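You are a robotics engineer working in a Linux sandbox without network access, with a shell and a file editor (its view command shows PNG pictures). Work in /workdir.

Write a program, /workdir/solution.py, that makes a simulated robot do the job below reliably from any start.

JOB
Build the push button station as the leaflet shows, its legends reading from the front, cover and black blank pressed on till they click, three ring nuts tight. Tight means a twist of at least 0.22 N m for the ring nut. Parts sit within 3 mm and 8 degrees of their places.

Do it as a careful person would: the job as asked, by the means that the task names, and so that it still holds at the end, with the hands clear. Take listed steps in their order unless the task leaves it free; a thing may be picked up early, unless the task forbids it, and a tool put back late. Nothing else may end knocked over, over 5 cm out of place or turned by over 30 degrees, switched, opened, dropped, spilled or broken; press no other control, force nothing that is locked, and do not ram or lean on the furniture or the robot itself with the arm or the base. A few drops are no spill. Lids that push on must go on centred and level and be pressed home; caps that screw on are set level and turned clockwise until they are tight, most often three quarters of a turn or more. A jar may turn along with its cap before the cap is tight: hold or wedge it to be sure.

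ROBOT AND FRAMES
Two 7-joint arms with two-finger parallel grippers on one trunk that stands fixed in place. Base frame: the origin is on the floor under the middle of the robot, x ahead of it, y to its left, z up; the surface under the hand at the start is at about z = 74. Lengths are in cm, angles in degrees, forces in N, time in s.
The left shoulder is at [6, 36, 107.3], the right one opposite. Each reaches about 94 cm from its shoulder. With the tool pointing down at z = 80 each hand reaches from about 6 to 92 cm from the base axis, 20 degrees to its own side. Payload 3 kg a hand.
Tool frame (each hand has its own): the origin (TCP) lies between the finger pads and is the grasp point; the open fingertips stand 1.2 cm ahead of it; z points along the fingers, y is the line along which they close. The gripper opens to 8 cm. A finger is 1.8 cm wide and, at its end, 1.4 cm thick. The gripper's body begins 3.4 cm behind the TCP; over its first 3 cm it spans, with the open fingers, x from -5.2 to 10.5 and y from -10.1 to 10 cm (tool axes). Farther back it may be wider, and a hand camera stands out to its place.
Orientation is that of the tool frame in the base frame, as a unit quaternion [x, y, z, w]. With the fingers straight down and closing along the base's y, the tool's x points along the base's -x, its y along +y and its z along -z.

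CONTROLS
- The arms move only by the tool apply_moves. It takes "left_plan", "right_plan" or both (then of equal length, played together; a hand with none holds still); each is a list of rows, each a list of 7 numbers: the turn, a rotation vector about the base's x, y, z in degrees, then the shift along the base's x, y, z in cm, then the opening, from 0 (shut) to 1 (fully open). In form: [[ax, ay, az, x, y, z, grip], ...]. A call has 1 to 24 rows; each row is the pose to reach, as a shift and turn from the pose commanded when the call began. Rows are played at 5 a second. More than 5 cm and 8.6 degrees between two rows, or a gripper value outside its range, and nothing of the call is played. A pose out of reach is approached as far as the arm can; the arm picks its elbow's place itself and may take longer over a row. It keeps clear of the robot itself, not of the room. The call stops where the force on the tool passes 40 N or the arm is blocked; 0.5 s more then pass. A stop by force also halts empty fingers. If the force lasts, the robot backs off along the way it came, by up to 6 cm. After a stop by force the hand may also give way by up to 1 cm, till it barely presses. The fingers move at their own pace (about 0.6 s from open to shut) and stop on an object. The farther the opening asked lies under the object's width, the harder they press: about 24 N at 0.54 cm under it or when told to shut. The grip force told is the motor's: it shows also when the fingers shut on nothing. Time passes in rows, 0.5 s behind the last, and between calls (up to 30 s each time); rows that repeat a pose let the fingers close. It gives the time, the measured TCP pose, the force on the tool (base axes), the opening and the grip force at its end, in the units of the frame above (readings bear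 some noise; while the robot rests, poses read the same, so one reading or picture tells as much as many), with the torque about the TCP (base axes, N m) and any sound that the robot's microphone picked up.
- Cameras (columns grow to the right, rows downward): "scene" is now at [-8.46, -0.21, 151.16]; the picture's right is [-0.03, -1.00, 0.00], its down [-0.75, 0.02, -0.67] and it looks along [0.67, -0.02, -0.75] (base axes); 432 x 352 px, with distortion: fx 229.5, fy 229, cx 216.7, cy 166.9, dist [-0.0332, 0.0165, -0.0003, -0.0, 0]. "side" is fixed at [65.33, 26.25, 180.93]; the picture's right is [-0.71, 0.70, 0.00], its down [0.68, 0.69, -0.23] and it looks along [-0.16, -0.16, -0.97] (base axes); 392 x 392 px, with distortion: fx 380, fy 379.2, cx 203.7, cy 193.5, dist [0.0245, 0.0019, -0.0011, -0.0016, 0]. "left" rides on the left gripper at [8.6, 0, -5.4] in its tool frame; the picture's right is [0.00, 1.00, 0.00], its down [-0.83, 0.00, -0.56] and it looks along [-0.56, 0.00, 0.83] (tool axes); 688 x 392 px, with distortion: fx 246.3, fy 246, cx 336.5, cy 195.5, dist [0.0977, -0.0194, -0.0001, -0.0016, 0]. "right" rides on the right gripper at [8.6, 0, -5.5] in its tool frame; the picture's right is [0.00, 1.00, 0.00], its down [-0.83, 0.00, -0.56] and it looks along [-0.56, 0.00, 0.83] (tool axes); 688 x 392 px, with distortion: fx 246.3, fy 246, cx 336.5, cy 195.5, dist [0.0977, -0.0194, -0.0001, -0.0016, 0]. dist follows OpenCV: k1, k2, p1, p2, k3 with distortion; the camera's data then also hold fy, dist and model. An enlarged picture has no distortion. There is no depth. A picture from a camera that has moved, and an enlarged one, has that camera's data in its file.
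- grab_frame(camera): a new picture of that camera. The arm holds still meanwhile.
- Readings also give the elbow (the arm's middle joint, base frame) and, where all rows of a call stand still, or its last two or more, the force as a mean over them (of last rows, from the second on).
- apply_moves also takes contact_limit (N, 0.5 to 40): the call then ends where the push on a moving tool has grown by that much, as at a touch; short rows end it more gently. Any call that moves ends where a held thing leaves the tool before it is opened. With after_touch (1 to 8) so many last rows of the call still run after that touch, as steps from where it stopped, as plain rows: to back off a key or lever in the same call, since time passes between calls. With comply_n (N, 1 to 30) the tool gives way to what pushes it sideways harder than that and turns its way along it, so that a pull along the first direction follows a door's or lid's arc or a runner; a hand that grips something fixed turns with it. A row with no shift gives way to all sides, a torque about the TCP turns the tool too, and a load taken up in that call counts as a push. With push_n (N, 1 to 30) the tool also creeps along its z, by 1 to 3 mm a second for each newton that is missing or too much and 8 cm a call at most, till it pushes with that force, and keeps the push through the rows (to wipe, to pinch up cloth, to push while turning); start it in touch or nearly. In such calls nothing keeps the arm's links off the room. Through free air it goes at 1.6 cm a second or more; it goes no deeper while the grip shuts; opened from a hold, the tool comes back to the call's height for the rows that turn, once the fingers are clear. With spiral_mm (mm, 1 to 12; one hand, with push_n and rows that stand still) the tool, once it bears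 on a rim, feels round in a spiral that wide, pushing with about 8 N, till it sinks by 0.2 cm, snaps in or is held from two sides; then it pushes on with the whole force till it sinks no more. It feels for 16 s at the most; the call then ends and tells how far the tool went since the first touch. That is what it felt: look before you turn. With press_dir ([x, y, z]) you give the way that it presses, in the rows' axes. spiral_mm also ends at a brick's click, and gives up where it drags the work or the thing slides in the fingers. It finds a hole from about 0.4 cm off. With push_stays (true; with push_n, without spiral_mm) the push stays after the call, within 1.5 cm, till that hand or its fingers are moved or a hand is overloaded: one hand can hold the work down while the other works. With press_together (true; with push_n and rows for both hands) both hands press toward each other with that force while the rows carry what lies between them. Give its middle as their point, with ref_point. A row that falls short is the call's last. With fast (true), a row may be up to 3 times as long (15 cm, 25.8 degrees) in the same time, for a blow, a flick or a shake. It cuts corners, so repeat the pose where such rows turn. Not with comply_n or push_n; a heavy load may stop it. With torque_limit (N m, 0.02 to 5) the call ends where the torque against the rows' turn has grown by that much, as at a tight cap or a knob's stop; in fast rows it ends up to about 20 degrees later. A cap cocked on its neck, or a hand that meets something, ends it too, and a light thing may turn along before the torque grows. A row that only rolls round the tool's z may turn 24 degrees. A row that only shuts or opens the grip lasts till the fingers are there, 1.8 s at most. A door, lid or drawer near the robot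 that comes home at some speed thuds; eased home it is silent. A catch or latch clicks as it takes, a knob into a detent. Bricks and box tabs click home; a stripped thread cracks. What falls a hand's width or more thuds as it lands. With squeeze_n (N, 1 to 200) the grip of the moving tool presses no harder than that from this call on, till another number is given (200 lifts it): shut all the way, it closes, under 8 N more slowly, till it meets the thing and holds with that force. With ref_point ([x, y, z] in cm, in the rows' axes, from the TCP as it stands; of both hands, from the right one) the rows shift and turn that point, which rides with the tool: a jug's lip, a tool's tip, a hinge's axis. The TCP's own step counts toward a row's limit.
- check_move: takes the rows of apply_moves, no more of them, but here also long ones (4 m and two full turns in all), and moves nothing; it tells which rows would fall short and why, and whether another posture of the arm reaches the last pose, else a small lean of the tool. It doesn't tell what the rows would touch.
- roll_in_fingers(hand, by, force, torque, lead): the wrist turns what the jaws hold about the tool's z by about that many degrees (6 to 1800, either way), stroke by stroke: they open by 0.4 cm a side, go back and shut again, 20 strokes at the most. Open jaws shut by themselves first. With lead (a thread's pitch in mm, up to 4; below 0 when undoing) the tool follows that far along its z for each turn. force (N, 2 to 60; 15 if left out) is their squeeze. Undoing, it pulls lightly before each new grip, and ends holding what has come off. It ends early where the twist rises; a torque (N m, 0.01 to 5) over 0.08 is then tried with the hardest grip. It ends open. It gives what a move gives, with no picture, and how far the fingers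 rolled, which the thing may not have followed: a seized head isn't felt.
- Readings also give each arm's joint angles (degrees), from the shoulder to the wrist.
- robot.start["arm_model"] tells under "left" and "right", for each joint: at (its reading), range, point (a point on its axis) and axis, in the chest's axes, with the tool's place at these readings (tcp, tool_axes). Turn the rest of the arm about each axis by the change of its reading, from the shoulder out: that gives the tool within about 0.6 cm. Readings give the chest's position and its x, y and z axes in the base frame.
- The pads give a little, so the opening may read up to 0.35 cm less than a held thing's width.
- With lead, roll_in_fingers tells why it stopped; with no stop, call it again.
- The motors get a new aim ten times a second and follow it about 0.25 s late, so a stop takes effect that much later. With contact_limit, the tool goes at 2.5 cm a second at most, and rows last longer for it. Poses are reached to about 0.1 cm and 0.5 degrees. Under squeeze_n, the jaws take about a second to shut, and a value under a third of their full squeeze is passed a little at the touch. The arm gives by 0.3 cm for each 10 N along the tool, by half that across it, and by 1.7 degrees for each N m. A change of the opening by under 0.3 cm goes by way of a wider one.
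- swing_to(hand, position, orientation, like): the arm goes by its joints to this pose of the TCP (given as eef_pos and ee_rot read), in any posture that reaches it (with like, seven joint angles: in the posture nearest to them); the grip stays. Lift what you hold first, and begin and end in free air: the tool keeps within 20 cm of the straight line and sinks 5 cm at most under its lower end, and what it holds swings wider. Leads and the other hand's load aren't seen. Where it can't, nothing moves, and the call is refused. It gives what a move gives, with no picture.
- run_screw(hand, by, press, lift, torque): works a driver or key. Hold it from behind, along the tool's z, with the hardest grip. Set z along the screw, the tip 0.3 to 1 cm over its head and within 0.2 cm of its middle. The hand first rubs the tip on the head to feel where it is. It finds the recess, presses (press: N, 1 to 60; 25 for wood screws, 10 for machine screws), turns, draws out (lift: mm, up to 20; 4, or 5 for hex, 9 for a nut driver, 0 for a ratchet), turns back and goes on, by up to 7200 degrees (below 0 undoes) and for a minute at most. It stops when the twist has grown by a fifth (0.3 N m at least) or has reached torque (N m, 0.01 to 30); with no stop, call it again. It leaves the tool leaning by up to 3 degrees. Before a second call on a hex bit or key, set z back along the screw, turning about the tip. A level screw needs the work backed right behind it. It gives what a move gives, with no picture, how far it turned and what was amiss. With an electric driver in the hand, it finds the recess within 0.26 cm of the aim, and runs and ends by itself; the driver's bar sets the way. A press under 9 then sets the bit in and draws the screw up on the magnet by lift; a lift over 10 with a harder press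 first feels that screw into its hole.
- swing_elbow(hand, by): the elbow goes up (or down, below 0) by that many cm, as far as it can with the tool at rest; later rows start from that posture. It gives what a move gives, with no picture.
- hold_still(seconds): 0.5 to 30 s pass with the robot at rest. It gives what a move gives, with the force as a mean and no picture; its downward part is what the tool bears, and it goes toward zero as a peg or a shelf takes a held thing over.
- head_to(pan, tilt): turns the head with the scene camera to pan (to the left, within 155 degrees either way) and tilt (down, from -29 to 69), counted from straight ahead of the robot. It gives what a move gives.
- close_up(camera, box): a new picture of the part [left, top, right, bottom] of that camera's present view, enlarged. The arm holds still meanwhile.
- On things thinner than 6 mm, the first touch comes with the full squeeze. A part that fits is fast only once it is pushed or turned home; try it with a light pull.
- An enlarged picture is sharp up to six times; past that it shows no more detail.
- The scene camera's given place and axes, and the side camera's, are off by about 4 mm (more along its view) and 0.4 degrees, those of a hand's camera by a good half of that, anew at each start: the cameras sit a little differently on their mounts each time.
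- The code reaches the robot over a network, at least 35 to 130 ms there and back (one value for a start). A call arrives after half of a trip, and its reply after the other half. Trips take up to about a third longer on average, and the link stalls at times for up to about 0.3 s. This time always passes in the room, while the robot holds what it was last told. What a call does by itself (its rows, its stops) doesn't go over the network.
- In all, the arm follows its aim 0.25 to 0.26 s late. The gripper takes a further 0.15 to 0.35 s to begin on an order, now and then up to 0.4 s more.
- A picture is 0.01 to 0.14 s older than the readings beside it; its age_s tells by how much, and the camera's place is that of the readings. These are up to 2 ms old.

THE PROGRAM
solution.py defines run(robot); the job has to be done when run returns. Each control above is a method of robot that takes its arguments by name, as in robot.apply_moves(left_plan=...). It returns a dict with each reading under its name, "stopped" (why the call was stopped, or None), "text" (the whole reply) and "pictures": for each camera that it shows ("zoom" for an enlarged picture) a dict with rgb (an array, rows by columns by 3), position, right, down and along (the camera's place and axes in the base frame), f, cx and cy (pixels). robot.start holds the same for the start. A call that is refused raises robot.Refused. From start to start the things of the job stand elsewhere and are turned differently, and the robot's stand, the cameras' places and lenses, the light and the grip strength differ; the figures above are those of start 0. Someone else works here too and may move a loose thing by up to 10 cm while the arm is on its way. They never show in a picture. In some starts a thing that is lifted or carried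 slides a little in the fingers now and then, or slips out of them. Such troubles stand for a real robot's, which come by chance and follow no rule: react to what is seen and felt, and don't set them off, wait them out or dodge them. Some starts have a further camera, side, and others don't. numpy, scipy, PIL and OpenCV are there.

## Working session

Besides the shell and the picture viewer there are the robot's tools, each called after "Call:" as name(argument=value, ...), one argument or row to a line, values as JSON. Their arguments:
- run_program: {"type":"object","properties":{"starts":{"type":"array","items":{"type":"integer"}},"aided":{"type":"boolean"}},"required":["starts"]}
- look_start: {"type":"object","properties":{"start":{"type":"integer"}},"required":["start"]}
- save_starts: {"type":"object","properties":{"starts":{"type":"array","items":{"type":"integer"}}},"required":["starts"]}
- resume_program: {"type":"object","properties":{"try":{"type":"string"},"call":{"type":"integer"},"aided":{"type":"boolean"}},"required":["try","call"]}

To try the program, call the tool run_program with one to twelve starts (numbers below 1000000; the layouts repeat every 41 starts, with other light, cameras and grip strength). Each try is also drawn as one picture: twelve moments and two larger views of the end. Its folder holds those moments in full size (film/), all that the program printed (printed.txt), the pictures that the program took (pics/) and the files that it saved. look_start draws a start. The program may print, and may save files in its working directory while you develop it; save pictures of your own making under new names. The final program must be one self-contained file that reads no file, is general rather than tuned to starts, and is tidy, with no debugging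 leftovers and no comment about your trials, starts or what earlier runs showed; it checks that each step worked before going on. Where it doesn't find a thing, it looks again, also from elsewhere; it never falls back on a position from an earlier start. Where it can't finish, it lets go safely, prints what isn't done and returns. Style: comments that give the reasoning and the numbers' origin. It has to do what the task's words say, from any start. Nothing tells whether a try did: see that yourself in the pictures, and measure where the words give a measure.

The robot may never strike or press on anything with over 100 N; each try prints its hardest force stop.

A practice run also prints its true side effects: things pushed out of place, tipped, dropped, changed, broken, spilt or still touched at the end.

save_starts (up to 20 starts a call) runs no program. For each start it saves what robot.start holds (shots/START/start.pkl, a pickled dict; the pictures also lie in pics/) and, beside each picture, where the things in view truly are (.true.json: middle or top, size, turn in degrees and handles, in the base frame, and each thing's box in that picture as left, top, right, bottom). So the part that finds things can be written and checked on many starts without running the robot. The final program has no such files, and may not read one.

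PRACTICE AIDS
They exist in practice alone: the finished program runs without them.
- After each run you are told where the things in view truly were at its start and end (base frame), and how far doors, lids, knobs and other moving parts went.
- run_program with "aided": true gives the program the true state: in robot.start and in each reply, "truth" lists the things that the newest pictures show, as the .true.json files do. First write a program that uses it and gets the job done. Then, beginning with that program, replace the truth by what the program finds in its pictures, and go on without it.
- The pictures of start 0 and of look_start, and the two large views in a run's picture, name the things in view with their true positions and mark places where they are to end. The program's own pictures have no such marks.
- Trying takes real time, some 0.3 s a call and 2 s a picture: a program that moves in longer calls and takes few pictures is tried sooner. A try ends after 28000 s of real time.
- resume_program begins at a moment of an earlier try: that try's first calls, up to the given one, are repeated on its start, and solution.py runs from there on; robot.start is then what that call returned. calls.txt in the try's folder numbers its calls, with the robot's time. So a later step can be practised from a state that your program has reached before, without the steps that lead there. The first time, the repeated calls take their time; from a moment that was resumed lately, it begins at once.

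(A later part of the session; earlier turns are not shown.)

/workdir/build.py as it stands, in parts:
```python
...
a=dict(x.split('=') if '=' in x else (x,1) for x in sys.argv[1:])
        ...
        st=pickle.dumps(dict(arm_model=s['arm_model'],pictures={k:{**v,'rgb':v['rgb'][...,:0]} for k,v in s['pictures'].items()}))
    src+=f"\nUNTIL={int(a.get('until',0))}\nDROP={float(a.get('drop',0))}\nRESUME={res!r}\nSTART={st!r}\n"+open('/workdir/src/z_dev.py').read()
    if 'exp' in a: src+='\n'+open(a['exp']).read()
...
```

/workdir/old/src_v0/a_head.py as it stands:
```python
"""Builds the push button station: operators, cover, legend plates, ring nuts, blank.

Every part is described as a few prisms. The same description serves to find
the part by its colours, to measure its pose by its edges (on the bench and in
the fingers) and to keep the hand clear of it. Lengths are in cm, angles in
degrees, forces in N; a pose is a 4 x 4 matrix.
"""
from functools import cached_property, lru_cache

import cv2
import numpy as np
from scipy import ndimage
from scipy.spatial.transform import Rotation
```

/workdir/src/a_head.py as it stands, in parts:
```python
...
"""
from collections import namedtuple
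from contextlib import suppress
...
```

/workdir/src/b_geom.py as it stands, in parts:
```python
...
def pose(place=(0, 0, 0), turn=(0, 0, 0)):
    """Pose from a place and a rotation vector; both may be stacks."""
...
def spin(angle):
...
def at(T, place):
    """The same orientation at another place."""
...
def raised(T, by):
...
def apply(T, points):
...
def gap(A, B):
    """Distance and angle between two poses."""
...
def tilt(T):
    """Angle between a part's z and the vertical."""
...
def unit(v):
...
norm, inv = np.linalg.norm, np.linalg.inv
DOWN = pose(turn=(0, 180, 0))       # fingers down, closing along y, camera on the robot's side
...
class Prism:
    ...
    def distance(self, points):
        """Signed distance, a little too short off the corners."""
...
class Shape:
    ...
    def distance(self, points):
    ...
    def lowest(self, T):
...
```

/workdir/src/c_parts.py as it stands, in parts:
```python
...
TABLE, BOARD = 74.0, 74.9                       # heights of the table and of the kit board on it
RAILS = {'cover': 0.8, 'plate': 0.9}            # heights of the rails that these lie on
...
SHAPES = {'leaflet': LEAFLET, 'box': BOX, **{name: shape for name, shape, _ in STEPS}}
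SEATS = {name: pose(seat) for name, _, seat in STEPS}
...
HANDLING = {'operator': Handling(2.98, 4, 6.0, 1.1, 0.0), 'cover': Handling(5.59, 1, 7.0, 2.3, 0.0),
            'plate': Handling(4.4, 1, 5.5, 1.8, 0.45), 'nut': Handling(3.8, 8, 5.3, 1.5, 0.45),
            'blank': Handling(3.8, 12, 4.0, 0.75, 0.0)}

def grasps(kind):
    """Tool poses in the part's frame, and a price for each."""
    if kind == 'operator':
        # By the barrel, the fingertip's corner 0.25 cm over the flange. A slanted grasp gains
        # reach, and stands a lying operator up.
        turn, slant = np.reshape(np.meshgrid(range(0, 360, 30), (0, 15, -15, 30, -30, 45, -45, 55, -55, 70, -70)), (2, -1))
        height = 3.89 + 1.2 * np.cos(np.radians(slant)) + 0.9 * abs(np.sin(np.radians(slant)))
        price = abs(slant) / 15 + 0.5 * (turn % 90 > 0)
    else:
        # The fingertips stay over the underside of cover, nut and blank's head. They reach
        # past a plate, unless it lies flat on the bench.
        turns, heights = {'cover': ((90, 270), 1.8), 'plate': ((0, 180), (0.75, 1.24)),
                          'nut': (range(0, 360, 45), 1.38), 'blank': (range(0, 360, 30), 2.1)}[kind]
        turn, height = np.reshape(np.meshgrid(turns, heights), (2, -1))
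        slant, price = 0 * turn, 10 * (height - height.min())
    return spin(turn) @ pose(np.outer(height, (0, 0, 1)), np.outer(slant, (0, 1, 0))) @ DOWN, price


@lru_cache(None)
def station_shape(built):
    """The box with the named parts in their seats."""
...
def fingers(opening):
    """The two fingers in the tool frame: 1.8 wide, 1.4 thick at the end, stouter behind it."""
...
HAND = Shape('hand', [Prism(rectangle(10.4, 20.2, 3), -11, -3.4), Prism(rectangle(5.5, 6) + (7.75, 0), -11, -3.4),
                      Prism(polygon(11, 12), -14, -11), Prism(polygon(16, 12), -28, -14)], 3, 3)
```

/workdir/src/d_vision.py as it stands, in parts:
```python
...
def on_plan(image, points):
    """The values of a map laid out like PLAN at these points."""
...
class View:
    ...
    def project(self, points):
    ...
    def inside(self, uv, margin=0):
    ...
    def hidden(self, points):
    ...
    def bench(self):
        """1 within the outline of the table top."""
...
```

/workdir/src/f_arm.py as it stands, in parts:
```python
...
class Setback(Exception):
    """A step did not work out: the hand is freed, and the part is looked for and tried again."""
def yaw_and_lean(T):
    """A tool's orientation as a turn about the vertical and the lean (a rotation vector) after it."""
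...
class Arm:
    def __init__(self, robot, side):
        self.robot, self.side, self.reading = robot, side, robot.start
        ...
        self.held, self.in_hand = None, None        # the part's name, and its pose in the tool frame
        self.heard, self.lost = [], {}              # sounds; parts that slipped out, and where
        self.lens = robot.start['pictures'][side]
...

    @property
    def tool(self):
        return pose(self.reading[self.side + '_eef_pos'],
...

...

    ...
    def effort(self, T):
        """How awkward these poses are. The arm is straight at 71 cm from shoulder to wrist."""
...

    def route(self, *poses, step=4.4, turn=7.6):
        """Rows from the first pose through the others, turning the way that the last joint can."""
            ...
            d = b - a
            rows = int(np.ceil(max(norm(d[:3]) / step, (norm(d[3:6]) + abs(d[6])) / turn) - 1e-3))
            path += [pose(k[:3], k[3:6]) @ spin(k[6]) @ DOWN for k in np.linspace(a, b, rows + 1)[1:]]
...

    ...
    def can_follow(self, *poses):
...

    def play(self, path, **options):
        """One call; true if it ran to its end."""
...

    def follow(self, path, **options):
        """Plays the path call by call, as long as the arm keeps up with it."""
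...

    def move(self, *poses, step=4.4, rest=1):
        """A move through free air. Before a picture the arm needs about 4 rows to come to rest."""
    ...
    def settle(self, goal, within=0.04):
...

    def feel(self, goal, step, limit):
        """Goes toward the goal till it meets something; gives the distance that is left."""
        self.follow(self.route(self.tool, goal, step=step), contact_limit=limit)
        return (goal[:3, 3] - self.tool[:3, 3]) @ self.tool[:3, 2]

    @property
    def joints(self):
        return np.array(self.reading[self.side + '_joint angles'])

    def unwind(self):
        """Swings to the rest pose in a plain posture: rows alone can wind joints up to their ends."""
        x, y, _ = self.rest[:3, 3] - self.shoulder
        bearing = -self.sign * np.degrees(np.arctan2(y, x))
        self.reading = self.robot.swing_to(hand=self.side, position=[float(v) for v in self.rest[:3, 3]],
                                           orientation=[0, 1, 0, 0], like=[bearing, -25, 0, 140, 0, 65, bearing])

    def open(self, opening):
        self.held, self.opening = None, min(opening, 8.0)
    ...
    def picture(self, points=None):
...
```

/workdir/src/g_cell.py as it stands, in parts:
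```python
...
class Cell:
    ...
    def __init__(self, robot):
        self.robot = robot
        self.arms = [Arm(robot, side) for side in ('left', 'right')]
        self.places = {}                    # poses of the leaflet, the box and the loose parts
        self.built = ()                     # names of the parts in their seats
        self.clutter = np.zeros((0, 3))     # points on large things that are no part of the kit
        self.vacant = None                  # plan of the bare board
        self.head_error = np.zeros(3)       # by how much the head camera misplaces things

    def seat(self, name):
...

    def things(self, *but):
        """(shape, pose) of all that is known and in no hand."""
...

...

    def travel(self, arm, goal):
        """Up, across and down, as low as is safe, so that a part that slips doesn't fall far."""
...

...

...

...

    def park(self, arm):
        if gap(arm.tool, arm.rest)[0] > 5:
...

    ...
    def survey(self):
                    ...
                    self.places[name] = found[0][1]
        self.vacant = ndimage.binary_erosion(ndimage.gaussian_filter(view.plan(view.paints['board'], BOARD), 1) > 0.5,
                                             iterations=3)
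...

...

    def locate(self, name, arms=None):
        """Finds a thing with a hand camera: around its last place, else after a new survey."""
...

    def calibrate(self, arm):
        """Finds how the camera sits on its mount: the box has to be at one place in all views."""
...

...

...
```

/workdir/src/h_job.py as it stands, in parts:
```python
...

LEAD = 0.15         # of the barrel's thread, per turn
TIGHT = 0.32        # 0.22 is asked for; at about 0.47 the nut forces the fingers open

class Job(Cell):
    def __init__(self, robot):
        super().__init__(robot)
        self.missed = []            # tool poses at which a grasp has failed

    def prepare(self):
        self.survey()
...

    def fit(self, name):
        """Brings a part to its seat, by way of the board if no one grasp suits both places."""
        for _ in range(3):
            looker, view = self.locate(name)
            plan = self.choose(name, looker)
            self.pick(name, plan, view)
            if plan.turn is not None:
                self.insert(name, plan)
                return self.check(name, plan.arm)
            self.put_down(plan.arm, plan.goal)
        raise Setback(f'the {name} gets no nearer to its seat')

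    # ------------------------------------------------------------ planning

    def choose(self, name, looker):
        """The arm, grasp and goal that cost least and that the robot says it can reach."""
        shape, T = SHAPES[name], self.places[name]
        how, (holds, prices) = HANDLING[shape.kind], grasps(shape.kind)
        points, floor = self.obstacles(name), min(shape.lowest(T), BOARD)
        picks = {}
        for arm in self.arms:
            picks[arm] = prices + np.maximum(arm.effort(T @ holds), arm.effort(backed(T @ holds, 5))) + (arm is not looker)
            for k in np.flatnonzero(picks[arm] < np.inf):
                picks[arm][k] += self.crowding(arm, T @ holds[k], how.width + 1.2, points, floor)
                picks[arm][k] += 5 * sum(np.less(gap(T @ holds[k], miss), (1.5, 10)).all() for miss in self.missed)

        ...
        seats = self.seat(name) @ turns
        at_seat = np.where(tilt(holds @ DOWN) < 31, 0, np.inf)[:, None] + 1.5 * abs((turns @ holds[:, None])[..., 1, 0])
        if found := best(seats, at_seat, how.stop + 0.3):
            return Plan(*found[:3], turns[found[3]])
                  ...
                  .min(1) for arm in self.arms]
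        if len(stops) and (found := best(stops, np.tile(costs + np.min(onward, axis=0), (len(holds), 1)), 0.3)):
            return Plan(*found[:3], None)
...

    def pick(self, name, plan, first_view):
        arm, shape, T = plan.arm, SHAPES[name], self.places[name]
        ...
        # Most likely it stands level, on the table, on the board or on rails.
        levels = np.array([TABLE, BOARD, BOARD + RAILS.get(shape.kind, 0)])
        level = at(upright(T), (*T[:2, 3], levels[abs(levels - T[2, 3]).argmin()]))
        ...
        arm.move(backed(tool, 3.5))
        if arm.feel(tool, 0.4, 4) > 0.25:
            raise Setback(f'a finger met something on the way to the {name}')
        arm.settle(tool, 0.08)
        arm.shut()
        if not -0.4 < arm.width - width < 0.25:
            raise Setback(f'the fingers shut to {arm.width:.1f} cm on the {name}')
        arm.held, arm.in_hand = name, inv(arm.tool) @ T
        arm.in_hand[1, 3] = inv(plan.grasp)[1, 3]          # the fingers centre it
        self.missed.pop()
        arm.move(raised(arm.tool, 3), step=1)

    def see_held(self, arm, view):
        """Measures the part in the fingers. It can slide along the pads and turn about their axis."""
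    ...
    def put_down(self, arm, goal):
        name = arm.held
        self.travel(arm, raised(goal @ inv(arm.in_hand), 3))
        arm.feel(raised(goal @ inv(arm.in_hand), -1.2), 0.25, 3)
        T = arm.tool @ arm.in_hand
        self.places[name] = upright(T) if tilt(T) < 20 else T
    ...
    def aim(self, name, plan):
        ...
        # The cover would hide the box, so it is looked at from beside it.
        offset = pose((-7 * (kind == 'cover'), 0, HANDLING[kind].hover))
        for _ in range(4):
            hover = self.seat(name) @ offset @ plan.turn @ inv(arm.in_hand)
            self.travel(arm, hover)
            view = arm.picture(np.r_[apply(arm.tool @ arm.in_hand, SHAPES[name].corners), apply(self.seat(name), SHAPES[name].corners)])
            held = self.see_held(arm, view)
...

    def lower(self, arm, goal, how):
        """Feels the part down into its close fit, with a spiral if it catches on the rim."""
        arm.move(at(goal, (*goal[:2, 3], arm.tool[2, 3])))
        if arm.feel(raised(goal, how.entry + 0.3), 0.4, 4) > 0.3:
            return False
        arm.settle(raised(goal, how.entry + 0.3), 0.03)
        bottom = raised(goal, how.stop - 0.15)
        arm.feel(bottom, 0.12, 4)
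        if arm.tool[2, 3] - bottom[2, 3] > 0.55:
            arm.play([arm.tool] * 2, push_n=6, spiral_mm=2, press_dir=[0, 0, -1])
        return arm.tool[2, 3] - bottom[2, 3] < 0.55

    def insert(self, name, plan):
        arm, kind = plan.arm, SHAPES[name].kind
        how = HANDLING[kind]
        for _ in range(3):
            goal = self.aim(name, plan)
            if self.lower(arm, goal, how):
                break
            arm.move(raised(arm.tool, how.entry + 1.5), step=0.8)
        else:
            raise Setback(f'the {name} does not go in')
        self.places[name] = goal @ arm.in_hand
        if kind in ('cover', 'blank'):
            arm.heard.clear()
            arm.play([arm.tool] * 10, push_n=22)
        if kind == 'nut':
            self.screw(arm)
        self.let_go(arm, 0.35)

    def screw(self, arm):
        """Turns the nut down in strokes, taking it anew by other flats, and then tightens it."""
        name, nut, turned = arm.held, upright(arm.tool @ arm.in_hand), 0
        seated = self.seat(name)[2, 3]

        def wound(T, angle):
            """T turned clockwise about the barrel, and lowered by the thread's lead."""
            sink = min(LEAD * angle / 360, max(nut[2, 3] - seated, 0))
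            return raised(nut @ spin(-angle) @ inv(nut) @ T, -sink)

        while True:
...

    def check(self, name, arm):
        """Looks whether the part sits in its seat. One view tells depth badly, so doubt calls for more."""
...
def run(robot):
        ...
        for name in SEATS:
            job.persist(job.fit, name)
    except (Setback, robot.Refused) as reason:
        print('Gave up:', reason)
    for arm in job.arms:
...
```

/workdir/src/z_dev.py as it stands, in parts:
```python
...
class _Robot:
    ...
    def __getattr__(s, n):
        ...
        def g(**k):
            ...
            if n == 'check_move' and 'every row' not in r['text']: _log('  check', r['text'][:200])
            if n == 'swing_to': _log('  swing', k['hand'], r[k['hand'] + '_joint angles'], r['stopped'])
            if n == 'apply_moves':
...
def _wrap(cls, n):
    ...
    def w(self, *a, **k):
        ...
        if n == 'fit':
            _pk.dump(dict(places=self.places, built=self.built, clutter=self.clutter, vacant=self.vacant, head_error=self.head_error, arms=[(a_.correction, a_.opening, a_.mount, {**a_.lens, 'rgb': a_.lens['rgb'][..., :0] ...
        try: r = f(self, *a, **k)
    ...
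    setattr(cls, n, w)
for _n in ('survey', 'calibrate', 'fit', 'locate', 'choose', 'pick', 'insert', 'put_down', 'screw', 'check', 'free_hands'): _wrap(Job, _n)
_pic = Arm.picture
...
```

```bash
cd /workdir; cp -r src old/src_v1; python3 - <<'E'
import re
def sub(f,a,b,n=1):
    s=open(f).read(); assert s.count(a)>=1,(f,a); assert n==0 or s.count(a)==n,(f,a,s.count(a)); open(f,'w').write(s.replace(a,b))
def between(f,a,b,new):
    s=open(f).read(); i=s.index(a); j=s.index(b,i) if b else len(s); open(f,'w').write(s[:i]+new+s[j:])
open('/workdir/ed.py','w').write('''def sub(f,a,b,n=1):
    f='/workdir/src/'+f; s=open(f).read(); assert s.count(a)>=1,(f,a); assert n==0 or s.count(a)==n,(f,a,s.count(a)); open(f,'w').write(s.replace(a,b))
def between(f,a,b,new):
    f='/workdir/src/'+f; s=open(f).read(); i=s.index(a); j=s.index(b,i) if b else len(s); open(f,'w').write(s[:i]+new+s[j:])
''')
from ed import *
between('c_parts.py','def grasps(kind):','@lru_cache(None)\ndef station_shape','''def grasps(kind):
    """Tool poses in the part's frame, and a price for each.

    A slanted grasp gains reach, keeps the gripper's body off a tall neighbour,
    and stands a lying operator up. `tips` is the height of the fingertips' lowest
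    corner: over an operator's flange and the underside of cover, nut and blank's
    head, and past a plate unless that lies flat on the bench.
    """
    turns, slants, tips = {'operator': (range(0, 360, 30), (15, 30, 45, 55, 70), 3.89), 'cover': ((90, 270), (), 0.6),
                           'plate': ((0, 180), (20, 35), (-0.45, 0.04)), 'nut': (range(0, 360, 45), (20, 35), 0.18),
                           'blank': (range(0, 360, 30), (20, 35), 0.9)}[kind]
    turn, slant, tips = np.reshape(np.meshgrid(turns, np.r_[0, slants, np.negative(slants)], tips), (3, -1))
    height = tips + 1.2 * np.cos(np.radians(slant)) + 0.9 * abs(np.sin(np.radians(slant)))
    price = abs(slant) / 15 + 10 * (tips - tips.min()) + 0.5 * (turn % 90 > 0) * (kind == 'operator')
    return spin(turn) @ pose(np.outer(height, (0, 0, 1)), np.outer(slant, (0, 1, 0))) @ DOWN, price


''')
# ---- arm
sub('f_arm.py','''    def route(self, *poses, step=4.4, turn=7.6):''','''    def route(self, *poses, step=4.4, turn=7.6, least=0):''')
sub('f_arm.py','''/ turn) - 1e-3))''','''/ turn, least) - 1e-3))''')
between('f_arm.py','    def play(self','    def follow','''    def take_in(self, reply):
        self.reading = reply
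        self.heard += str(reply.get('heard', ''))

    def play(self, path, **options):
        """One call; true if it ran to its end."""
        self.take_in(self.robot.apply_moves(**self.plan(path), **options))
        if self.held and self.width < HANDLING[SHAPES[self.held].kind].width - 0.8:
            name, self.held = self.held, None
            self.lost[name] = self.tool @ self.in_hand
            raise Setback(f'the {name} slipped out of the fingers')
        return not self.reading['stopped']

''')
sub('f_arm.py',"self.heard, self.lost = [], {}  ","self.heard, self.lost = '', {}  ")
between('f_arm.py','    def feel(self','    @property\n    def joints','''    def feel(self, goal, step, limit):
        """Goes toward the goal; gives the distance that is left if it meets something, else 0."""
        if self.follow(self.route(self.tool, goal, step=step), contact_limit=limit):
            return 0.0
        return (goal[:3, 3] - self.tool[:3, 3]) @ self.tool[:3, 2]

    def press(self, force, rows=6, **options):
        self.play([self.tool] * rows, push_n=force, **options)

    def screw(self, angle, torque, lead):
        """Turns what is between the fingers clockwise, and ends open; true if the torque was reached."""
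        self.held = None
        self.take_in(self.robot.roll_in_fingers(hand=self.side, by=angle, force=15, torque=torque, lead=lead))
        self.opening = self.width
        return 'torque asked for' in str(self.reading['stopped'])

''')
# ---- cell
sub('g_cell.py','''        self.vacant = None                  # plan of the bare board
''','''        self.bench, self.vacant = None, None        # plans of the table top and of the bare board
''')
between('g_cell.py','    def travel(self','    def park(self','''    def room(self, arm, T, points):
        """The least gap that the hand at T, with what it holds, leaves."""
        room = self.clearance(arm, T, max(arm.opening, arm.width), points, 0)
        if arm.held:
            room = min(room, SHAPES[arm.held].distance(apply(inv(T @ arm.in_hand), points)).min(initial=99))
        return room

    def travel(self, arm, goal):
        """Up, across over all that may stand on the bench, and down."""
        if tilt(arm.tool @ DOWN) > 40 > tilt(goal @ DOWN) and not arm.held and norm((goal - arm.tool)[:2, 3]) > 1:
            # The wrist comes out of a steep lean best at the spot where it went into it.
            self.travel(arm, at(spin(yaw_and_lean(arm.tool)[0]) @ DOWN, (*arm.tool[:2, 3], OVER_ALL + 4)))
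        start, points = arm.tool, np.r_[self.obstacles(), self.clutter]
        load = [(HAND, np.eye(4)), (fingers(8), np.eye(4))] + ([(SHAPES[arm.held], arm.in_hand)] if arm.held else [])

        def over(T, rise, back):
            low = min(shape.lowest(T @ grip) for shape, grip in load)
            inward = unit((arm.shoulder - T[:3, 3]) * (1, 1, 0))
            return pose(back * inward + (0, 0, max(OVER_ALL + rise - low, 0))) @ T

        enough, ways = min(2, self.room(arm, start, points), self.room(arm, goal, points)) - 0.1, []
        for rise, back in sorted(((r, b) for r in range(0, 22, 3) for b in (0, 7, 14)), key=sum):
            via = over(start, rise, back), over(goal, rise, back)
            ways.append((min(self.room(arm, T, points) for T in arm.route(start, *via, goal, step=2.5, turn=12)), via))
            if ways[-1][0] > enough:
                break
        arm.move(*max(ways, key=lambda way: way[0])[1], goal, rest=4)

    def carry(self, arm, goal):
        """Takes the held part round things rather than over them, and no higher than it must."""
        shape, start, points = SHAPES[arm.held], arm.tool, np.r_[self.obstacles(), self.clutter]
        if np.less(gap(start, goal), (3, 5)).all() and self.room(arm, start, points) > 1:
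            return arm.move(goal, rest=4)
        line = np.array([start] + arm.route(start, goal, step=99, turn=999, least=12))
        share = np.linspace(0, 1, len(line))[:, None]
        bends = np.random.default_rng(0).normal(size=(2, 400, 1, 3)) * np.linspace(0, 20, 400)[:, None, None] * (1, 1, 0)
        ways = pose(3 * share * (1 - share) * ((1 - share) * bends[0] + share * bends[1])) @ line
        foot = apply(ways @ arm.in_hand, shape.points[::len(shape.points) // 12])[..., :2]
        risk = (8 * np.clip(1 - spatial.cKDTree(points[:, :2]).query(foot, distance_upper_bound=4)[0] / 4, 0, 1)
                + 1 * ~on_plan(self.vacant, foot) + 20 * ~on_plan(self.bench, foot)).max(-1)
        steps = norm(np.diff(ways[..., :2, 3], axis=1), axis=-1)
        cost = (steps * (2 + risk[:, 1:] + risk[:, :-1])).sum(1) / 2 + np.minimum(arm.effort(ways), 99).sum(1)
        way = ways[cost.argmin()]
        way[:, 2, 3] += BOARD + 2.5 - shape.lowest(way @ arm.in_hand)
        way[[0, -1]] = start, goal
        for T in way:
            while self.room(arm, T, points) < 1.3 and T[2, 3] < 110:
                T[2, 3] += 0.7
        way[:, 2, 3] = ndimage.maximum_filter1d(way[:, 2, 3], 3)
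        if arm.can_follow(*way, goal):
            arm.move(*way, goal, rest=4)
        else:
            self.travel(arm, goal)

''')
sub('g_cell.py','''        self.vacant = ndimage''','''        self.bench = ndimage.binary_erosion(view.plan(view.bench, TABLE) > 0.5, iterations=10)
        self.vacant = ndimage''')
between('g_cell.py','    def locate(self','    def calibrate','''    def spot(self, name, view):
        """Looks for a thing in the view, around its last place; true if it is there."""
        shape = station_shape(self.built) if name == 'box' else SHAPES[name]
        point = apply(self.places[name], shape.middle)
        view.blockers = view.hand + self.things(name, *self.built * (name == 'box'))
        found = sight(shape, view, view.blockers, point, 14)
        if self.on_seat(name, 1.5):
            T, quality = measure(shape, self.places[name], [view], (0.2, 0.2, 0.2, 3, 3, 3))
            found.append((0.65 * quality, T))
        found.sort(key=lambda f: norm(apply(f[1], shape.middle) - point) / 50 - f[0])
        if found and found[0][0] > SEEN:
            self.places[name] = found[0][1]
        return bool(found) and found[0][0] > SEEN

    def locate(self, name, arms=None):
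        """Finds a thing with a hand camera: around its last place, else after a new survey."""
        shape = SHAPES[name]
        for yaw in (0, 70, -70):
            if name not in self.places:
                self.survey()
            if name in self.places:
                point = apply(self.places[name], shape.middle)
                goal = self.places.get('box', self.places[name]) @ SEATS.get(name, np.eye(4))
                arm = self.go_and_face(arms or self.handiest(point, goal[:3, 3]), point, 19 + shape.radius / 2, yaw)
                view = arm.picture()
                if self.spot(name, view):
                    return arm, view
                del self.places[name]
        raise Setback(f'the {name} is not to be seen')

    def see_neighbours(self, name, view):
        """The head camera's places are too rough for the gaps between the parts, and may be out of date."""
        for other in self.places.keys() & SEATS.keys() - {name}:
            shape, T = SHAPES[other], self.places[other]
            point = apply(T, shape.middle)
            if norm(point - self.places[name][:3, 3]) < 14 and view.inside(view.project([point]), 30).all():
                view.blockers = view.hand + self.things(other)
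                T, quality = measure(shape, T, [view], (0.5, 0.5, 0.3, 1, 1, 10))
                if quality > 2 * SEEN:
                    self.places[other] = T
                elif not view.hidden(point[None]).any():
                    self.spot(other, view)

''')
sub('g_cell.py','''    def things(self''','''    def on_seat(self, name, within):
        """Whether a part that is not yet fastened lies in or just over its seat."""
        if name not in SEATS:
            return False
        off = (self.places[name] - self.seat(name))[:3, 3]
        return norm(off * (1, 1, 0.3)) < within and tilt(self.places[name]) < 25 * within

    def things(self''')
# ---- job
between('h_job.py','LEAD = 0.15','class Job','''LEAD = 1.5          # of the barrel's thread, mm per turn; a nut is down after three turns
TIGHT = 0.33        # 0.22 is asked for; at about 0.47 the nut forces the fingers open


''')
between('h_job.py','    def fit(self','    # ------------------------------------------------------------ planning','''    def fit(self, name):
        """Brings a part to its seat, by way of the board if no one grasp suits both places."""
        for _ in range(3):
            looker, view = self.locate(name)
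            self.see_neighbours(name, view)
            plan = self.choose(name, looker)
            stays = name in self.engaged or SHAPES[name].kind in FASTENED and self.on_seat(name, 0.3)
            self.grip(name, plan, view)
            if plan.turn is None and not stays:
                self.put_down(plan.arm, plan.goal)
                continue
            if not stays:
                self.insert(name, plan)
            self.fasten(name, plan.arm)
            return self.check(name, plan.arm)
        raise Setback(f'the {name} gets no nearer to its seat')

    def secure(self):
        """A side load on a barrel can pop the cover's catch; it is then pressed on again."""
        if 'cover' in self.built and any('pop' in arm.heard for arm in self.arms):
            self.built = tuple(name for name in self.built if name != 'cover')
            self.places['cover'] = self.seat('cover')
            self.persist(self.fit, 'cover')

''')
sub('h_job.py','''        self.missed = []            # tool poses at which a grasp has failed
''','''        self.missed = []            # tool poses at which a grasp has failed
        self.engaged = set()        # parts that a catch or thread holds: lifting one would wreck the rest
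''')
sub('h_job.py','TIGHT = 0.33 ',"FASTENED = ('cover', 'nut', 'blank')\nTIGHT = 0.33 ")
sub('h_job.py','''        at_seat = np.where(tilt(holds @ DOWN) < 31, 0, np.inf)[:, None] + 1.5 * abs((turns @ holds[:, None])[..., 1, 0])
''','''        straight = tilt(holds @ DOWN) < (31 if shape.kind == 'operator' else 1)
        at_seat = np.where(straight, 0, np.inf)[:, None] + 1.5 * abs((turns @ holds[:, None])[..., 1, 0])
''')
sub('h_job.py','def pick(self, name, plan, first_view):','def grip(self, name, plan, first_view):')
sub('h_job.py','''        self.missed.pop()
        arm.move(raised(arm.tool, 3), step=1)
''','''        self.missed.pop()
''')
sub('h_job.py','''        if arm.feel(tool, 0.4, 4) > 0.25:
            raise Setback(f'a finger met something on the way to the {name}')
        arm.settle(tool, 0.08)
''','''        if arm.feel(tool, 0.4, 4) > 0.25:
            raise Setback(f'a finger met something on the way to the {name}')
        arm.settle(tool, 0.08)
        if fingers(8).lowest(tool) < shape.lowest(T) + 0.1 < BOARD + 0.3:
            # A plate flat on the bench is thinner than the camera's error, so the bench is felt for.
            arm.feel(raised(tool, -0.4), 0.06, 2)
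''')
sub('h_job.py','''        name = arm.held
        self.travel(arm, raised(goal @ inv(arm.in_hand), 3))
''','''        name = arm.held
        self.lift(arm)
        self.carry(arm, raised(goal @ inv(arm.in_hand), 2.5))
''')
sub('h_job.py','''    def see_held(self''','''    def lift(self, arm):
        arm.move(raised(arm.tool, 2.5), step=1, rest=0)

    def see_held(self''')
sub('h_job.py','''        offset = pose((-7 * (kind == 'cover'), 0, HANDLING[kind].hover))
''','''        side = np.sign((inv(self.seat(name)) @ self.places[name])[0, 3])
        offset = pose((7 * side * (kind == 'cover'), 0, HANDLING[kind].hover))
''')
sub('h_job.py','            self.travel(arm, hover)\n','            self.carry(arm, hover)\n')
between('h_job.py','    def lower(self','    def check(self','''    def lower(self, arm, goal, how):
        """Feels the part down into its close fit; true if it went in."""
        arm.move(at(goal, (*goal[:2, 3], arm.tool[2, 3])))
        if arm.feel(raised(goal, how.entry + 0.3), 0.4, 4) > 0.3:
            return False
        arm.settle(raised(goal, how.entry + 0.3), 0.03)
        bottom = raised(goal, how.stop - 0.15)
        arm.feel(bottom, 0.12, 4)
        # Caught on the rim, it mostly slides in under a light push. A spiral would drag a part that has.
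        for options in ({}, dict(spiral_mm=2, press_dir=[0, 0, -1])):
            if arm.tool[2, 3] - bottom[2, 3] > 0.55:
                arm.press(5, **options)
        return arm.tool[2, 3] - bottom[2, 3] < 0.55

    def insert(self, name, plan):
        arm, how = plan.arm, HANDLING[SHAPES[name].kind]
        self.lift(arm)
        for _ in range(3):
            goal = self.aim(name, plan)
            for each in self.arms:
                each.heard = '' if name == 'cover' or name == 'blank' else each.heard
            if self.lower(arm, goal, how):
                self.places[name] = goal @ arm.in_hand
                return
            arm.move(raised(arm.tool, how.entry + 1.5), step=0.8)
        raise Setback(f'the {name} does not go in')

    def fasten(self, name, arm):
        """Screws or presses the part home, if it is one of those, and lets go."""
        kind, fast = SHAPES[name].kind, True
        if kind == 'nut':
            arm.press(4)
            self.engaged.add(name)
            fast = arm.screw(1500, TIGHT, LEAD)
        elif kind in FASTENED:
            for force in (20, 30):
                arm.press(force, 10)
                if fast := 'snap' in arm.heard or 'click' in arm.heard:
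                    self.engaged.add(name)
                    break
        self.let_go(arm, 0.35 * bool(arm.held))
        if not fast:
            raise Setback(f'the {name} did not {"get tight" if kind == "nut" else "click"}')

''')
sub('h_job.py','''            job.persist(job.fit, name)
''','''            job.persist(job.fit, name)
            job.secure()
''')
sub('z_dev.py',"'choose', 'pick', 'insert', 'put_down', 'screw', 'check'","'choose', 'grip', 'insert', 'put_down', 'fasten', 'check'")
sub('z_dev.py',"            if n == 'swing_to'","""            if n == 'roll_in_fingers': _log('  roll', k['by'], r[k['hand'] + '_eef_pos'], {a: b for a, b in r.items() if not a.startswith(('left', 'right', 'chest', 'head', 'text', 'pictures', 'truth'))}, 'w', r[k['hand'] + '_gripper_width'])
            if n == 'swing_to'""")
sub('z_dev.py',"vacant=self.vacant,","vacant=self.vacant, bench=self.bench, engaged=self.engaged,")
E
python3 build.py
```

```text
1555 lines
```

```bash
cd /workdir; python3 - <<'E'
from ed import *
sub('f_arm.py','def __init__(self, robot, side):','def __init__(self, robot, side, sounds):')
sub('f_arm.py',"        self.heard, self.lost = '', {}              # sounds; parts that slipped out, and where\n","        self.lost = {}                              # parts that slipped out, and where\n        self.sounds = sounds\n")
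sub('f_arm.py',"        self.heard += str(reply.get('heard', ''))\n","        self.sounds += re.findall('snap|click|pop', str(reply.get('heard')))\n")
sub('a_head.py','from collections','import re\nfrom collections')
sub('g_cell.py',"        self.arms = [Arm(robot, side) for side in ('left', 'right')]\n","        self.sounds = []                    # what the catches were heard to do during this step\n        self.arms = [Arm(robot, side, self.sounds) for side in ('left', 'right')]\n")
sub('h_job.py',"""            for each in self.arms:
                each.heard = '' if name == 'cover' or name == 'blank' else each.heard
""","")
sub('h_job.py',"if fast := 'snap' in arm.heard or 'click' in arm.heard:","if fast := self.sounds[-1:] in (['snap'], ['click']):")
between('h_job.py','    def secure(self','    # ------------------------------------------------------------ planning','')
between('h_job.py','    def fit(self','    # ------------------------------------------------------------ planning','''    def build(self, name):
        self.sounds.clear()
        self.persist(self.fit, name)
        if 'pop' in self.sounds and name != 'cover' and 'cover' in self.built:
            # A side load on a barrel can open the cover's catch.
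            self.built = tuple(other for other in self.built if other != 'cover')
            self.places['cover'] = self.seat('cover')
            self.persist(self.fit, 'cover')

    def fit(self, name):
        """Brings a part to its seat, by way of the board if no one grasp suits both places."""
        for _ in range(3):
            looker, view = self.locate(name)
            self.see_neighbours(name, view)
            plan = self.choose(name, looker)
            stays = name in self.engaged or SHAPES[name].kind in FASTENED and self.on_seat(name, 0.3)
            self.grip(name, plan, view)
            if plan.turn is not None:
                if not stays:
                    self.insert(name, plan)
                self.fasten(name, plan.arm)
                return self.check(name, plan.arm)
            self.put_down(plan.arm, plan.goal)
        raise Setback(f'the {name} gets no nearer to its seat')

''')
sub('h_job.py','''            job.persist(job.fit, name)
            job.secure()
''','''            job.build(name)
''')
sub('h_job.py',"        if len(stops) and (found :=","        costs = costs + (np.inf if name in self.engaged else 0)\n        if len(stops) and (found :=")
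sub('h_job.py',"levels = np.array([TABLE, BOARD, BOARD + RAILS.get(shape.kind, 0)])","levels = np.array([TABLE, BOARD, BOARD + RAILS.get(shape.kind, 0), self.seat(name)[2, 3]][:3 + self.on_seat(name, 1)])")
E
python3 build.py
```

```text
1557 lines
```

Call:
run_program(
  starts=[1,2,3,4,6,7],
  aided=true,
)

```text
start 1: the program ran to its end; ended at 174 s after 113 calls; force stops 0; side effects: none; picture: runs/021_start1/film.png
truly, at the start (base frame, cm): white button operator middle [51.5, 36.5, 77.4], turned -93.0 degrees; white legend plate middle [39.0, -28.0, 75.9], turned -90.0 degrees; green button operator middle [48.7, 20.3, 78.3], turned -69.0 degrees; green legend plate middle [39.0, -35.0, 75.9], turned -90.0 degrees; red button operator middle [38.0, 17.2, 78.3], turned -69.0 degrees; red legend plate middle [39.0, -21.0, 75.9], turned -90.0 degrees; station cover middle [59.8, -3.0, 76.5], turned -90.0 degrees; ring nut middle [50.4, -24.1, 75.4], turned 81.0 degrees; ring nut middle [56.8, -27.6, 75.4], turned 158.0 degrees; ring nut middle [50.0, -34.9, 75.4], turned -90.0 degrees; black hole blank middle [61.9, 18.1, 75.7], turned -52.0 degrees; station box middle [48.0, -2.0, 76.8], turned -90.0 degrees; green kit board middle [49.0, -3.0, 75.0], turned -90.0 degrees
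truly, at the end (base frame, cm): white button operator middle [55.0, 24.3, 76.8], turned -95.0 degrees; white legend plate middle [39.0, -28.0, 75.9], turned -90.0 degrees; green button operator middle [48.7, 20.3, 78.3], turned -69.0 degrees; green legend plate middle [39.0, -35.0, 75.9], turned -90.0 degrees; red button operator middle [38.0, 17.2, 78.3], turned -69.0 degrees; red legend plate middle [39.0, -21.0, 75.9], turned -90.0 degrees; station cover middle [59.8, -3.0, 76.5], turned -90.0 degrees; ring nut middle [50.4, -24.1, 75.4], turned 81.0 degrees; ring nut middle [56.8, -27.6, 75.4], turned 158.0 degrees; ring nut middle [50.0, -34.9, 75.4], turned -90.0 degrees; black hole blank middle [61.9, 18.1, 75.7], turned -52.0 degrees; orange relay middle [56.9, -82.2, 77.7], turned -90.0 degrees; blue work shirt middle [61.7, -52.7, 78.4]
Setback: the white operator slipped out of the fingers
Setback: found no way to take the white operator
Setback: found no way to take the white operator
Setback: found no way to take the white operator
Setback: found no way to take the white operator
Setback: found no way to take the white operator
Gave up: found no way to take the white operator
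Not done: white operator, green operator, red operator, cover, white plate, green plate, red plate, white nut, green nut, red nut, blank
t 174.5 wall 175

start 2: the program ran to its end; ended at 491 s after 303 calls; force stops 0; side effects: none; picture: runs/021_start2/film.png
truly, at the start (base frame, cm): white button operator middle [34.0, -9.3, 78.3], turned 158.0 degrees; white legend plate middle [39.0, -33.0, 75.9], turned -90.0 degrees; green button operator middle [37.5, 14.3, 78.3], turned 52.0 degrees; green legend plate middle [39.0, -40.0, 75.9], turned -90.0 degrees; red button operator middle [54.6, 25.1, 78.3], turned -167.0 degrees; red legend plate middle [39.0, -26.0, 75.9], turned -90.0 degrees; station cover middle [59.8, -8.0, 76.5], turned -90.0 degrees; ring nut middle [50.0, -27.5, 75.4], turned -90.0 degrees; ring nut middle [55.0, -33.7, 75.4], turned -90.0 degrees; ring nut middle [48.7, -41.1, 75.4], turned -166.0 degrees; black hole blank middle [58.7, 12.4, 75.7], turned -7.0 degrees; station box middle [48.0, -7.0, 76.8], turned -90.0 degrees; green kit board middle [49.0, -8.0, 75.0], turned -90.0 degrees; leaflet middle [85.4, -11.4, 87.3], turned -84.0 degrees; blue work shirt middle [61.7, -57.7, 78.4]
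truly, at the end (base frame, cm): white button operator middle [47.5, 1.8, 79.0], turned -92.0 degrees; white legend plate middle [48.1, 1.8, 79.9], turned -90.0 degrees; green button operator middle [47.5, -4.8, 78.9], turned -90.0 degrees; green legend plate middle [48.1, -4.8, 79.9], turned -90.0 degrees; red button operator middle [47.5, -11.2, 78.9], turned -180.0 degrees; red legend plate middle [48.1, -11.2, 79.9], turned -90.0 degrees; station cover middle [47.9, -8.0, 79.1], turned -90.0 degrees; ring nut middle [50.0, -27.5, 75.4], turned -90.0 degrees; ring nut middle [47.5, 1.8, 80.6], turned -49.0 degrees; ring nut middle [48.7, -41.1, 75.4], turned -166.0 degrees; black hole blank middle [58.7, 12.4, 75.7], turned -7.0 degrees; station box middle [47.9, -7.0, 76.8], turned -90.0 degrees; green kit board middle [49.0, -8.0, 75.0], turned -90.0 degrees; leaflet middle [85.4, -11.4, 87.3], turned -84.0 degrees
Setback: the green operator slipped out of the fingers
Setback: the white nut did not get tight
Setback: no hand can look at [47.  2. 81.]
Setback: no hand can look at [47.  2. 81.]
Setback: no hand can look at [47.  2. 81.]
Setback: no hand can look at [47.  2. 81.]
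Setback: no hand can look at [47.  2. 81.]
Gave up: no hand can look at [47.  2. 81.]
Not done: white nut, green nut, red nut, blank
t 490.6 wall 547

start 3: the program ran to its end; ended at 158 s after 130 calls; force stops 0; side effects: pb white on the floor; picture: runs/021_start3/film.png
truly, at the start (base frame, cm): white button operator middle [38.1, 13.8, 78.3], turned 2.0 degrees; white legend plate middle [44.0, -28.0, 75.9], turned -90.0 degrees; green button operator middle [74.8, 19.6, 77.4], turned 3.0 degrees; green legend plate middle [44.0, -35.0, 75.9], turned -90.0 degrees; red button operator middle [75.8, 29.8, 77.4], turned 145.0 degrees; red legend plate middle [44.0, -21.0, 75.9], turned -90.0 degrees; station cover middle [64.8, -3.0, 76.5], turned -90.0 degrees; ring nut middle [55.0, -22.5, 75.4], turned -90.0 degrees; ring nut middle [60.0, -28.7, 75.4], turned -90.0 degrees; ring nut middle [55.0, -34.9, 75.4], turned -90.0 degrees; black hole blank middle [65.0, 17.0, 75.7], turned -90.0 degrees; station box middle [53.0, -2.0, 76.8], turned -90.0 degrees; green kit board middle [54.0, -3.0, 75.0], turned -90.0 degrees
truly, at the end (base frame, cm): white button operator middle [24.9, 18.3, 3.4], turned -53.0 degrees; white legend plate middle [44.0, -28.0, 75.9], turned -90.0 degrees; green button operator middle [74.8, 19.6, 77.4], turned 3.0 degrees; green legend plate middle [44.0, -35.0, 75.9], turned -90.0 degrees; red button operator middle [75.8, 29.8, 77.4], turned 145.0 degrees; red legend plate middle [44.0, -21.0, 75.9], turned -90.0 degrees; station cover middle [64.8, -3.0, 76.5], turned -90.0 degrees; ring nut middle [55.0, -22.5, 75.4], turned -90.0 degrees; ring nut middle [60.0, -28.7, 75.4], turned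 -90.0 degrees; ring nut middle [55.0, -34.9, 75.4], turned -90.0 degrees; black hole blank middle [65.0, 17.0, 75.7], turned -90.0 degrees
Setback: the white operator does not go in
Setback: no hand can look at [26. 25. 76.]
Setback: found no way to take the white operator
Setback: no hand can look at [28. 33. 76.]
Setback: no hand can look at [28. 33. 76.]
Setback: no hand can look at [28. 33. 76.]
Gave up: no hand can look at [28. 33. 76.]
Not done: white operator, green operator, red operator, cover, white plate, green plate, red plate, white nut, green nut, red nut, blank
t 152.8 wall 180

start 4: the program ran to its end; ended at 896 s after 411 calls; force stops 0; side effects: none; picture: runs/021_start4/film.png
truly, at the start (base frame, cm): white button operator middle [41.9, 25.6, 78.3], turned 163.0 degrees; white legend plate middle [44.0, -23.0, 75.9], turned -90.0 degrees; green button operator middle [39.0, 33.7, 78.3], turned -31.0 degrees; green legend plate middle [44.0, -30.0, 75.9], turned -90.0 degrees; red button operator middle [56.4, 25.3, 78.3], turned 151.0 degrees; red legend plate middle [44.0, -16.0, 75.9], turned -90.0 degrees; station cover middle [64.8, 2.0, 76.5], turned -90.0 degrees; ring nut middle [53.8, -15.9, 75.4], turned 14.0 degrees; ring nut middle [60.0, -23.7, 75.4], turned -90.0 degrees; ring nut middle [55.0, -29.9, 75.4], turned -90.0 degrees; black hole blank middle [63.2, 20.1, 75.7], turned -4.0 degrees; station box middle [53.0, 3.0, 76.8], turned -90.0 degrees; green kit board middle [54.0, 2.0, 75.0], turned -90.0 degrees; leaflet middle [88.3, 2.7, 87.3], turned -75.0 degrees
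truly, at the end (base frame, cm): white button operator middle [53.4, -7.8, 78.9], turned 90.0 degrees; white legend plate middle [44.0, -23.0, 75.9], turned -90.0 degrees; green button operator middle [39.0, 33.7, 78.3], turned -31.0 degrees; green legend plate middle [44.0, -30.0, 75.9], turned -90.0 degrees; red button operator middle [56.4, 25.3, 78.3], turned 151.0 degrees; red legend plate middle [44.0, -16.0, 75.9], turned -90.0 degrees; station cover middle [64.8, 2.0, 76.5], turned -90.0 degrees; ring nut middle [53.8, -15.9, 75.4], turned 14.0 degrees; ring nut middle [60.0, -23.7, 75.4], turned -90.0 degrees; ring nut middle [55.0, -29.9, 75.4], turned -90.0 degrees; black hole blank middle [63.2, 20.1, 75.7], turned -4.0 degrees; orange relay middle [61.9, -77.2, 77.7], turned -90.0 degrees
Setback: the green operator does not go in
Setback: the green operator does not go in
Setback: the green operator does not go in
Setback: the green operator does not go in
Setback: the green operator does not go in
Setback: the green operator does not go in
Gave up: the green operator does not go in
Not done: green operator, red operator, cover, white plate, green plate, red plate, white nut, green nut, red nut, blank
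t 896.2 wall 978

start 6: the program ran to its end; ended at 338 s after 206 calls; force stops 0; side effects: none; picture: runs/021_start6/film.png
truly, at the start (base frame, cm): white button operator middle [30.1, 12.1, 78.3], turned -76.0 degrees; white legend plate middle [34.0, -38.0, 75.9], turned -90.0 degrees; green button operator middle [29.5, 18.3, 78.3], turned 120.0 degrees; green legend plate middle [34.0, -45.0, 75.9], turned -90.0 degrees; red button operator middle [64.8, -12.5, 77.4], turned -97.0 degrees; red legend plate middle [34.0, -31.0, 75.9], turned -90.0 degrees; station cover middle [54.8, -13.0, 76.5], turned -90.0 degrees; ring nut middle [45.0, -32.5, 75.4], turned -90.0 degrees; ring nut middle [50.0, -38.7, 75.4], turned -90.0 degrees; ring nut middle [43.9, -40.8, 75.4], turned -85.0 degrees; black hole blank middle [55.0, 7.0, 75.7], turned -90.0 degrees; station box middle [43.0, -12.0, 76.8], turned -90.0 degrees; green kit board middle [44.0, -13.0, 75.0], turned -90.0 degrees; leaflet middle [82.4, -14.1, 87.3], turned -102.0 degrees
truly, at the end (base frame, cm): white button operator middle [42.6, -3.3, 78.9], turned -180.0 degrees; white legend plate middle [33.0, -5.2, 75.0], turned -28.0 degrees; green button operator middle [42.6, -9.7, 78.9], turned 90.0 degrees; green legend plate middle [34.0, -45.0, 75.9], turned -90.0 degrees; red button operator middle [42.6, -16.3, 78.9], turned -90.0 degrees; red legend plate middle [34.0, -31.0, 75.9], turned -90.0 degrees; station cover middle [43.0, -13.0, 79.1], turned -90.0 degrees; ring nut middle [45.0, -32.5, 75.4], turned -90.0 degrees; ring nut middle [50.0, -38.7, 75.4], turned -90.0 degrees; ring nut middle [43.9, -40.8, 75.4], turned -85.0 degrees; black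 hole blank middle [55.0, 7.0, 75.7], turned -90.0 degrees; blue work shirt middle [56.7, -62.7, 78.4]
Setback: the white plate slipped out of the fingers
Setback: found no way to take the white plate
Setback: found no way to take the white plate
Setback: found no way to take the white plate
Setback: found no way to take the white plate
Setback: found no way to take the white plate
Gave up: found no way to take the white plate
Not done: white plate, green plate, red plate, white nut, green nut, red nut, blank
t 338.1 wall 322

start 7: the program ran to its end; ended at 441 s after 275 calls; force stops 0; side effects: none; picture: runs/021_start7/film.png
truly, at the start (base frame, cm): white button operator middle [42.3, 16.4, 78.3], turned -107.0 degrees; white legend plate middle [39.0, -43.0, 75.9], turned -90.0 degrees; green button operator middle [40.3, -9.8, 78.3], turned -155.0 degrees; green legend plate middle [39.0, -50.0, 75.9], turned -90.0 degrees; red button operator middle [44.5, 1.5, 78.3], turned 57.0 degrees; red legend plate middle [39.0, -36.0, 75.9], turned -90.0 degrees; station cover middle [59.8, -18.0, 76.5], turned -90.0 degrees; ring nut middle [50.0, -37.5, 75.4], turned -90.0 degrees; ring nut middle [55.0, -43.7, 75.4], turned -90.0 degrees; ring nut middle [51.8, -50.6, 75.4], turned -69.0 degrees; black hole blank middle [60.0, 2.0, 75.7], turned -90.0 degrees; station box middle [48.0, -17.0, 76.8], turned -90.0 degrees; green kit board middle [49.0, -18.0, 75.0], turned -90.0 degrees; leaflet middle [78.5, -5.5, 87.3], turned -92.0 degrees
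truly, at the end (base frame, cm): white button operator middle [47.6, -8.3, 79.0], turned 179.0 degrees; white legend plate middle [48.1, -8.3, 79.9], turned -89.0 degrees; green button operator middle [47.5, -14.8, 78.9], turned 90.0 degrees; green legend plate middle [48.1, -14.8, 79.9], turned -90.0 degrees; red button operator middle [47.5, -21.3, 78.9], turned -90.0 degrees; red legend plate middle [48.1, -21.3, 79.9], turned -90.0 degrees; station cover middle [47.9, -18.0, 79.1], turned -90.0 degrees; ring nut middle [47.6, -8.3, 80.6], turned -112.0 degrees; ring nut middle [55.0, -43.7, 75.4], turned -90.0 degrees; ring nut middle [51.8, -50.6, 75.4], turned -69.0 degrees; black hole blank middle [60.0, 2.0, 75.7], turned -90.0 degrees; station box middle [47.9, -17.0, 76.8], turned -90.0 degrees; green kit board middle [49.0, -18.0, 75.0], turned -90.0 degrees; leaflet middle [78.5, -5.5, 87.3], turned -92.0 degrees
Setback: the white nut did not get tight
Setback: no hand can look at [47. -8. 81.]
Setback: no hand can look at [47. -8. 81.]
Setback: no hand can look at [47. -8. 81.]
Setback: no hand can look at [47. -8. 81.]
Setback: no hand can look at [47. -8. 81.]
Gave up: no hand can look at [47. -8. 81.]
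Not done: white nut, green nut, red nut, blank
t 441.1 wall 504
```

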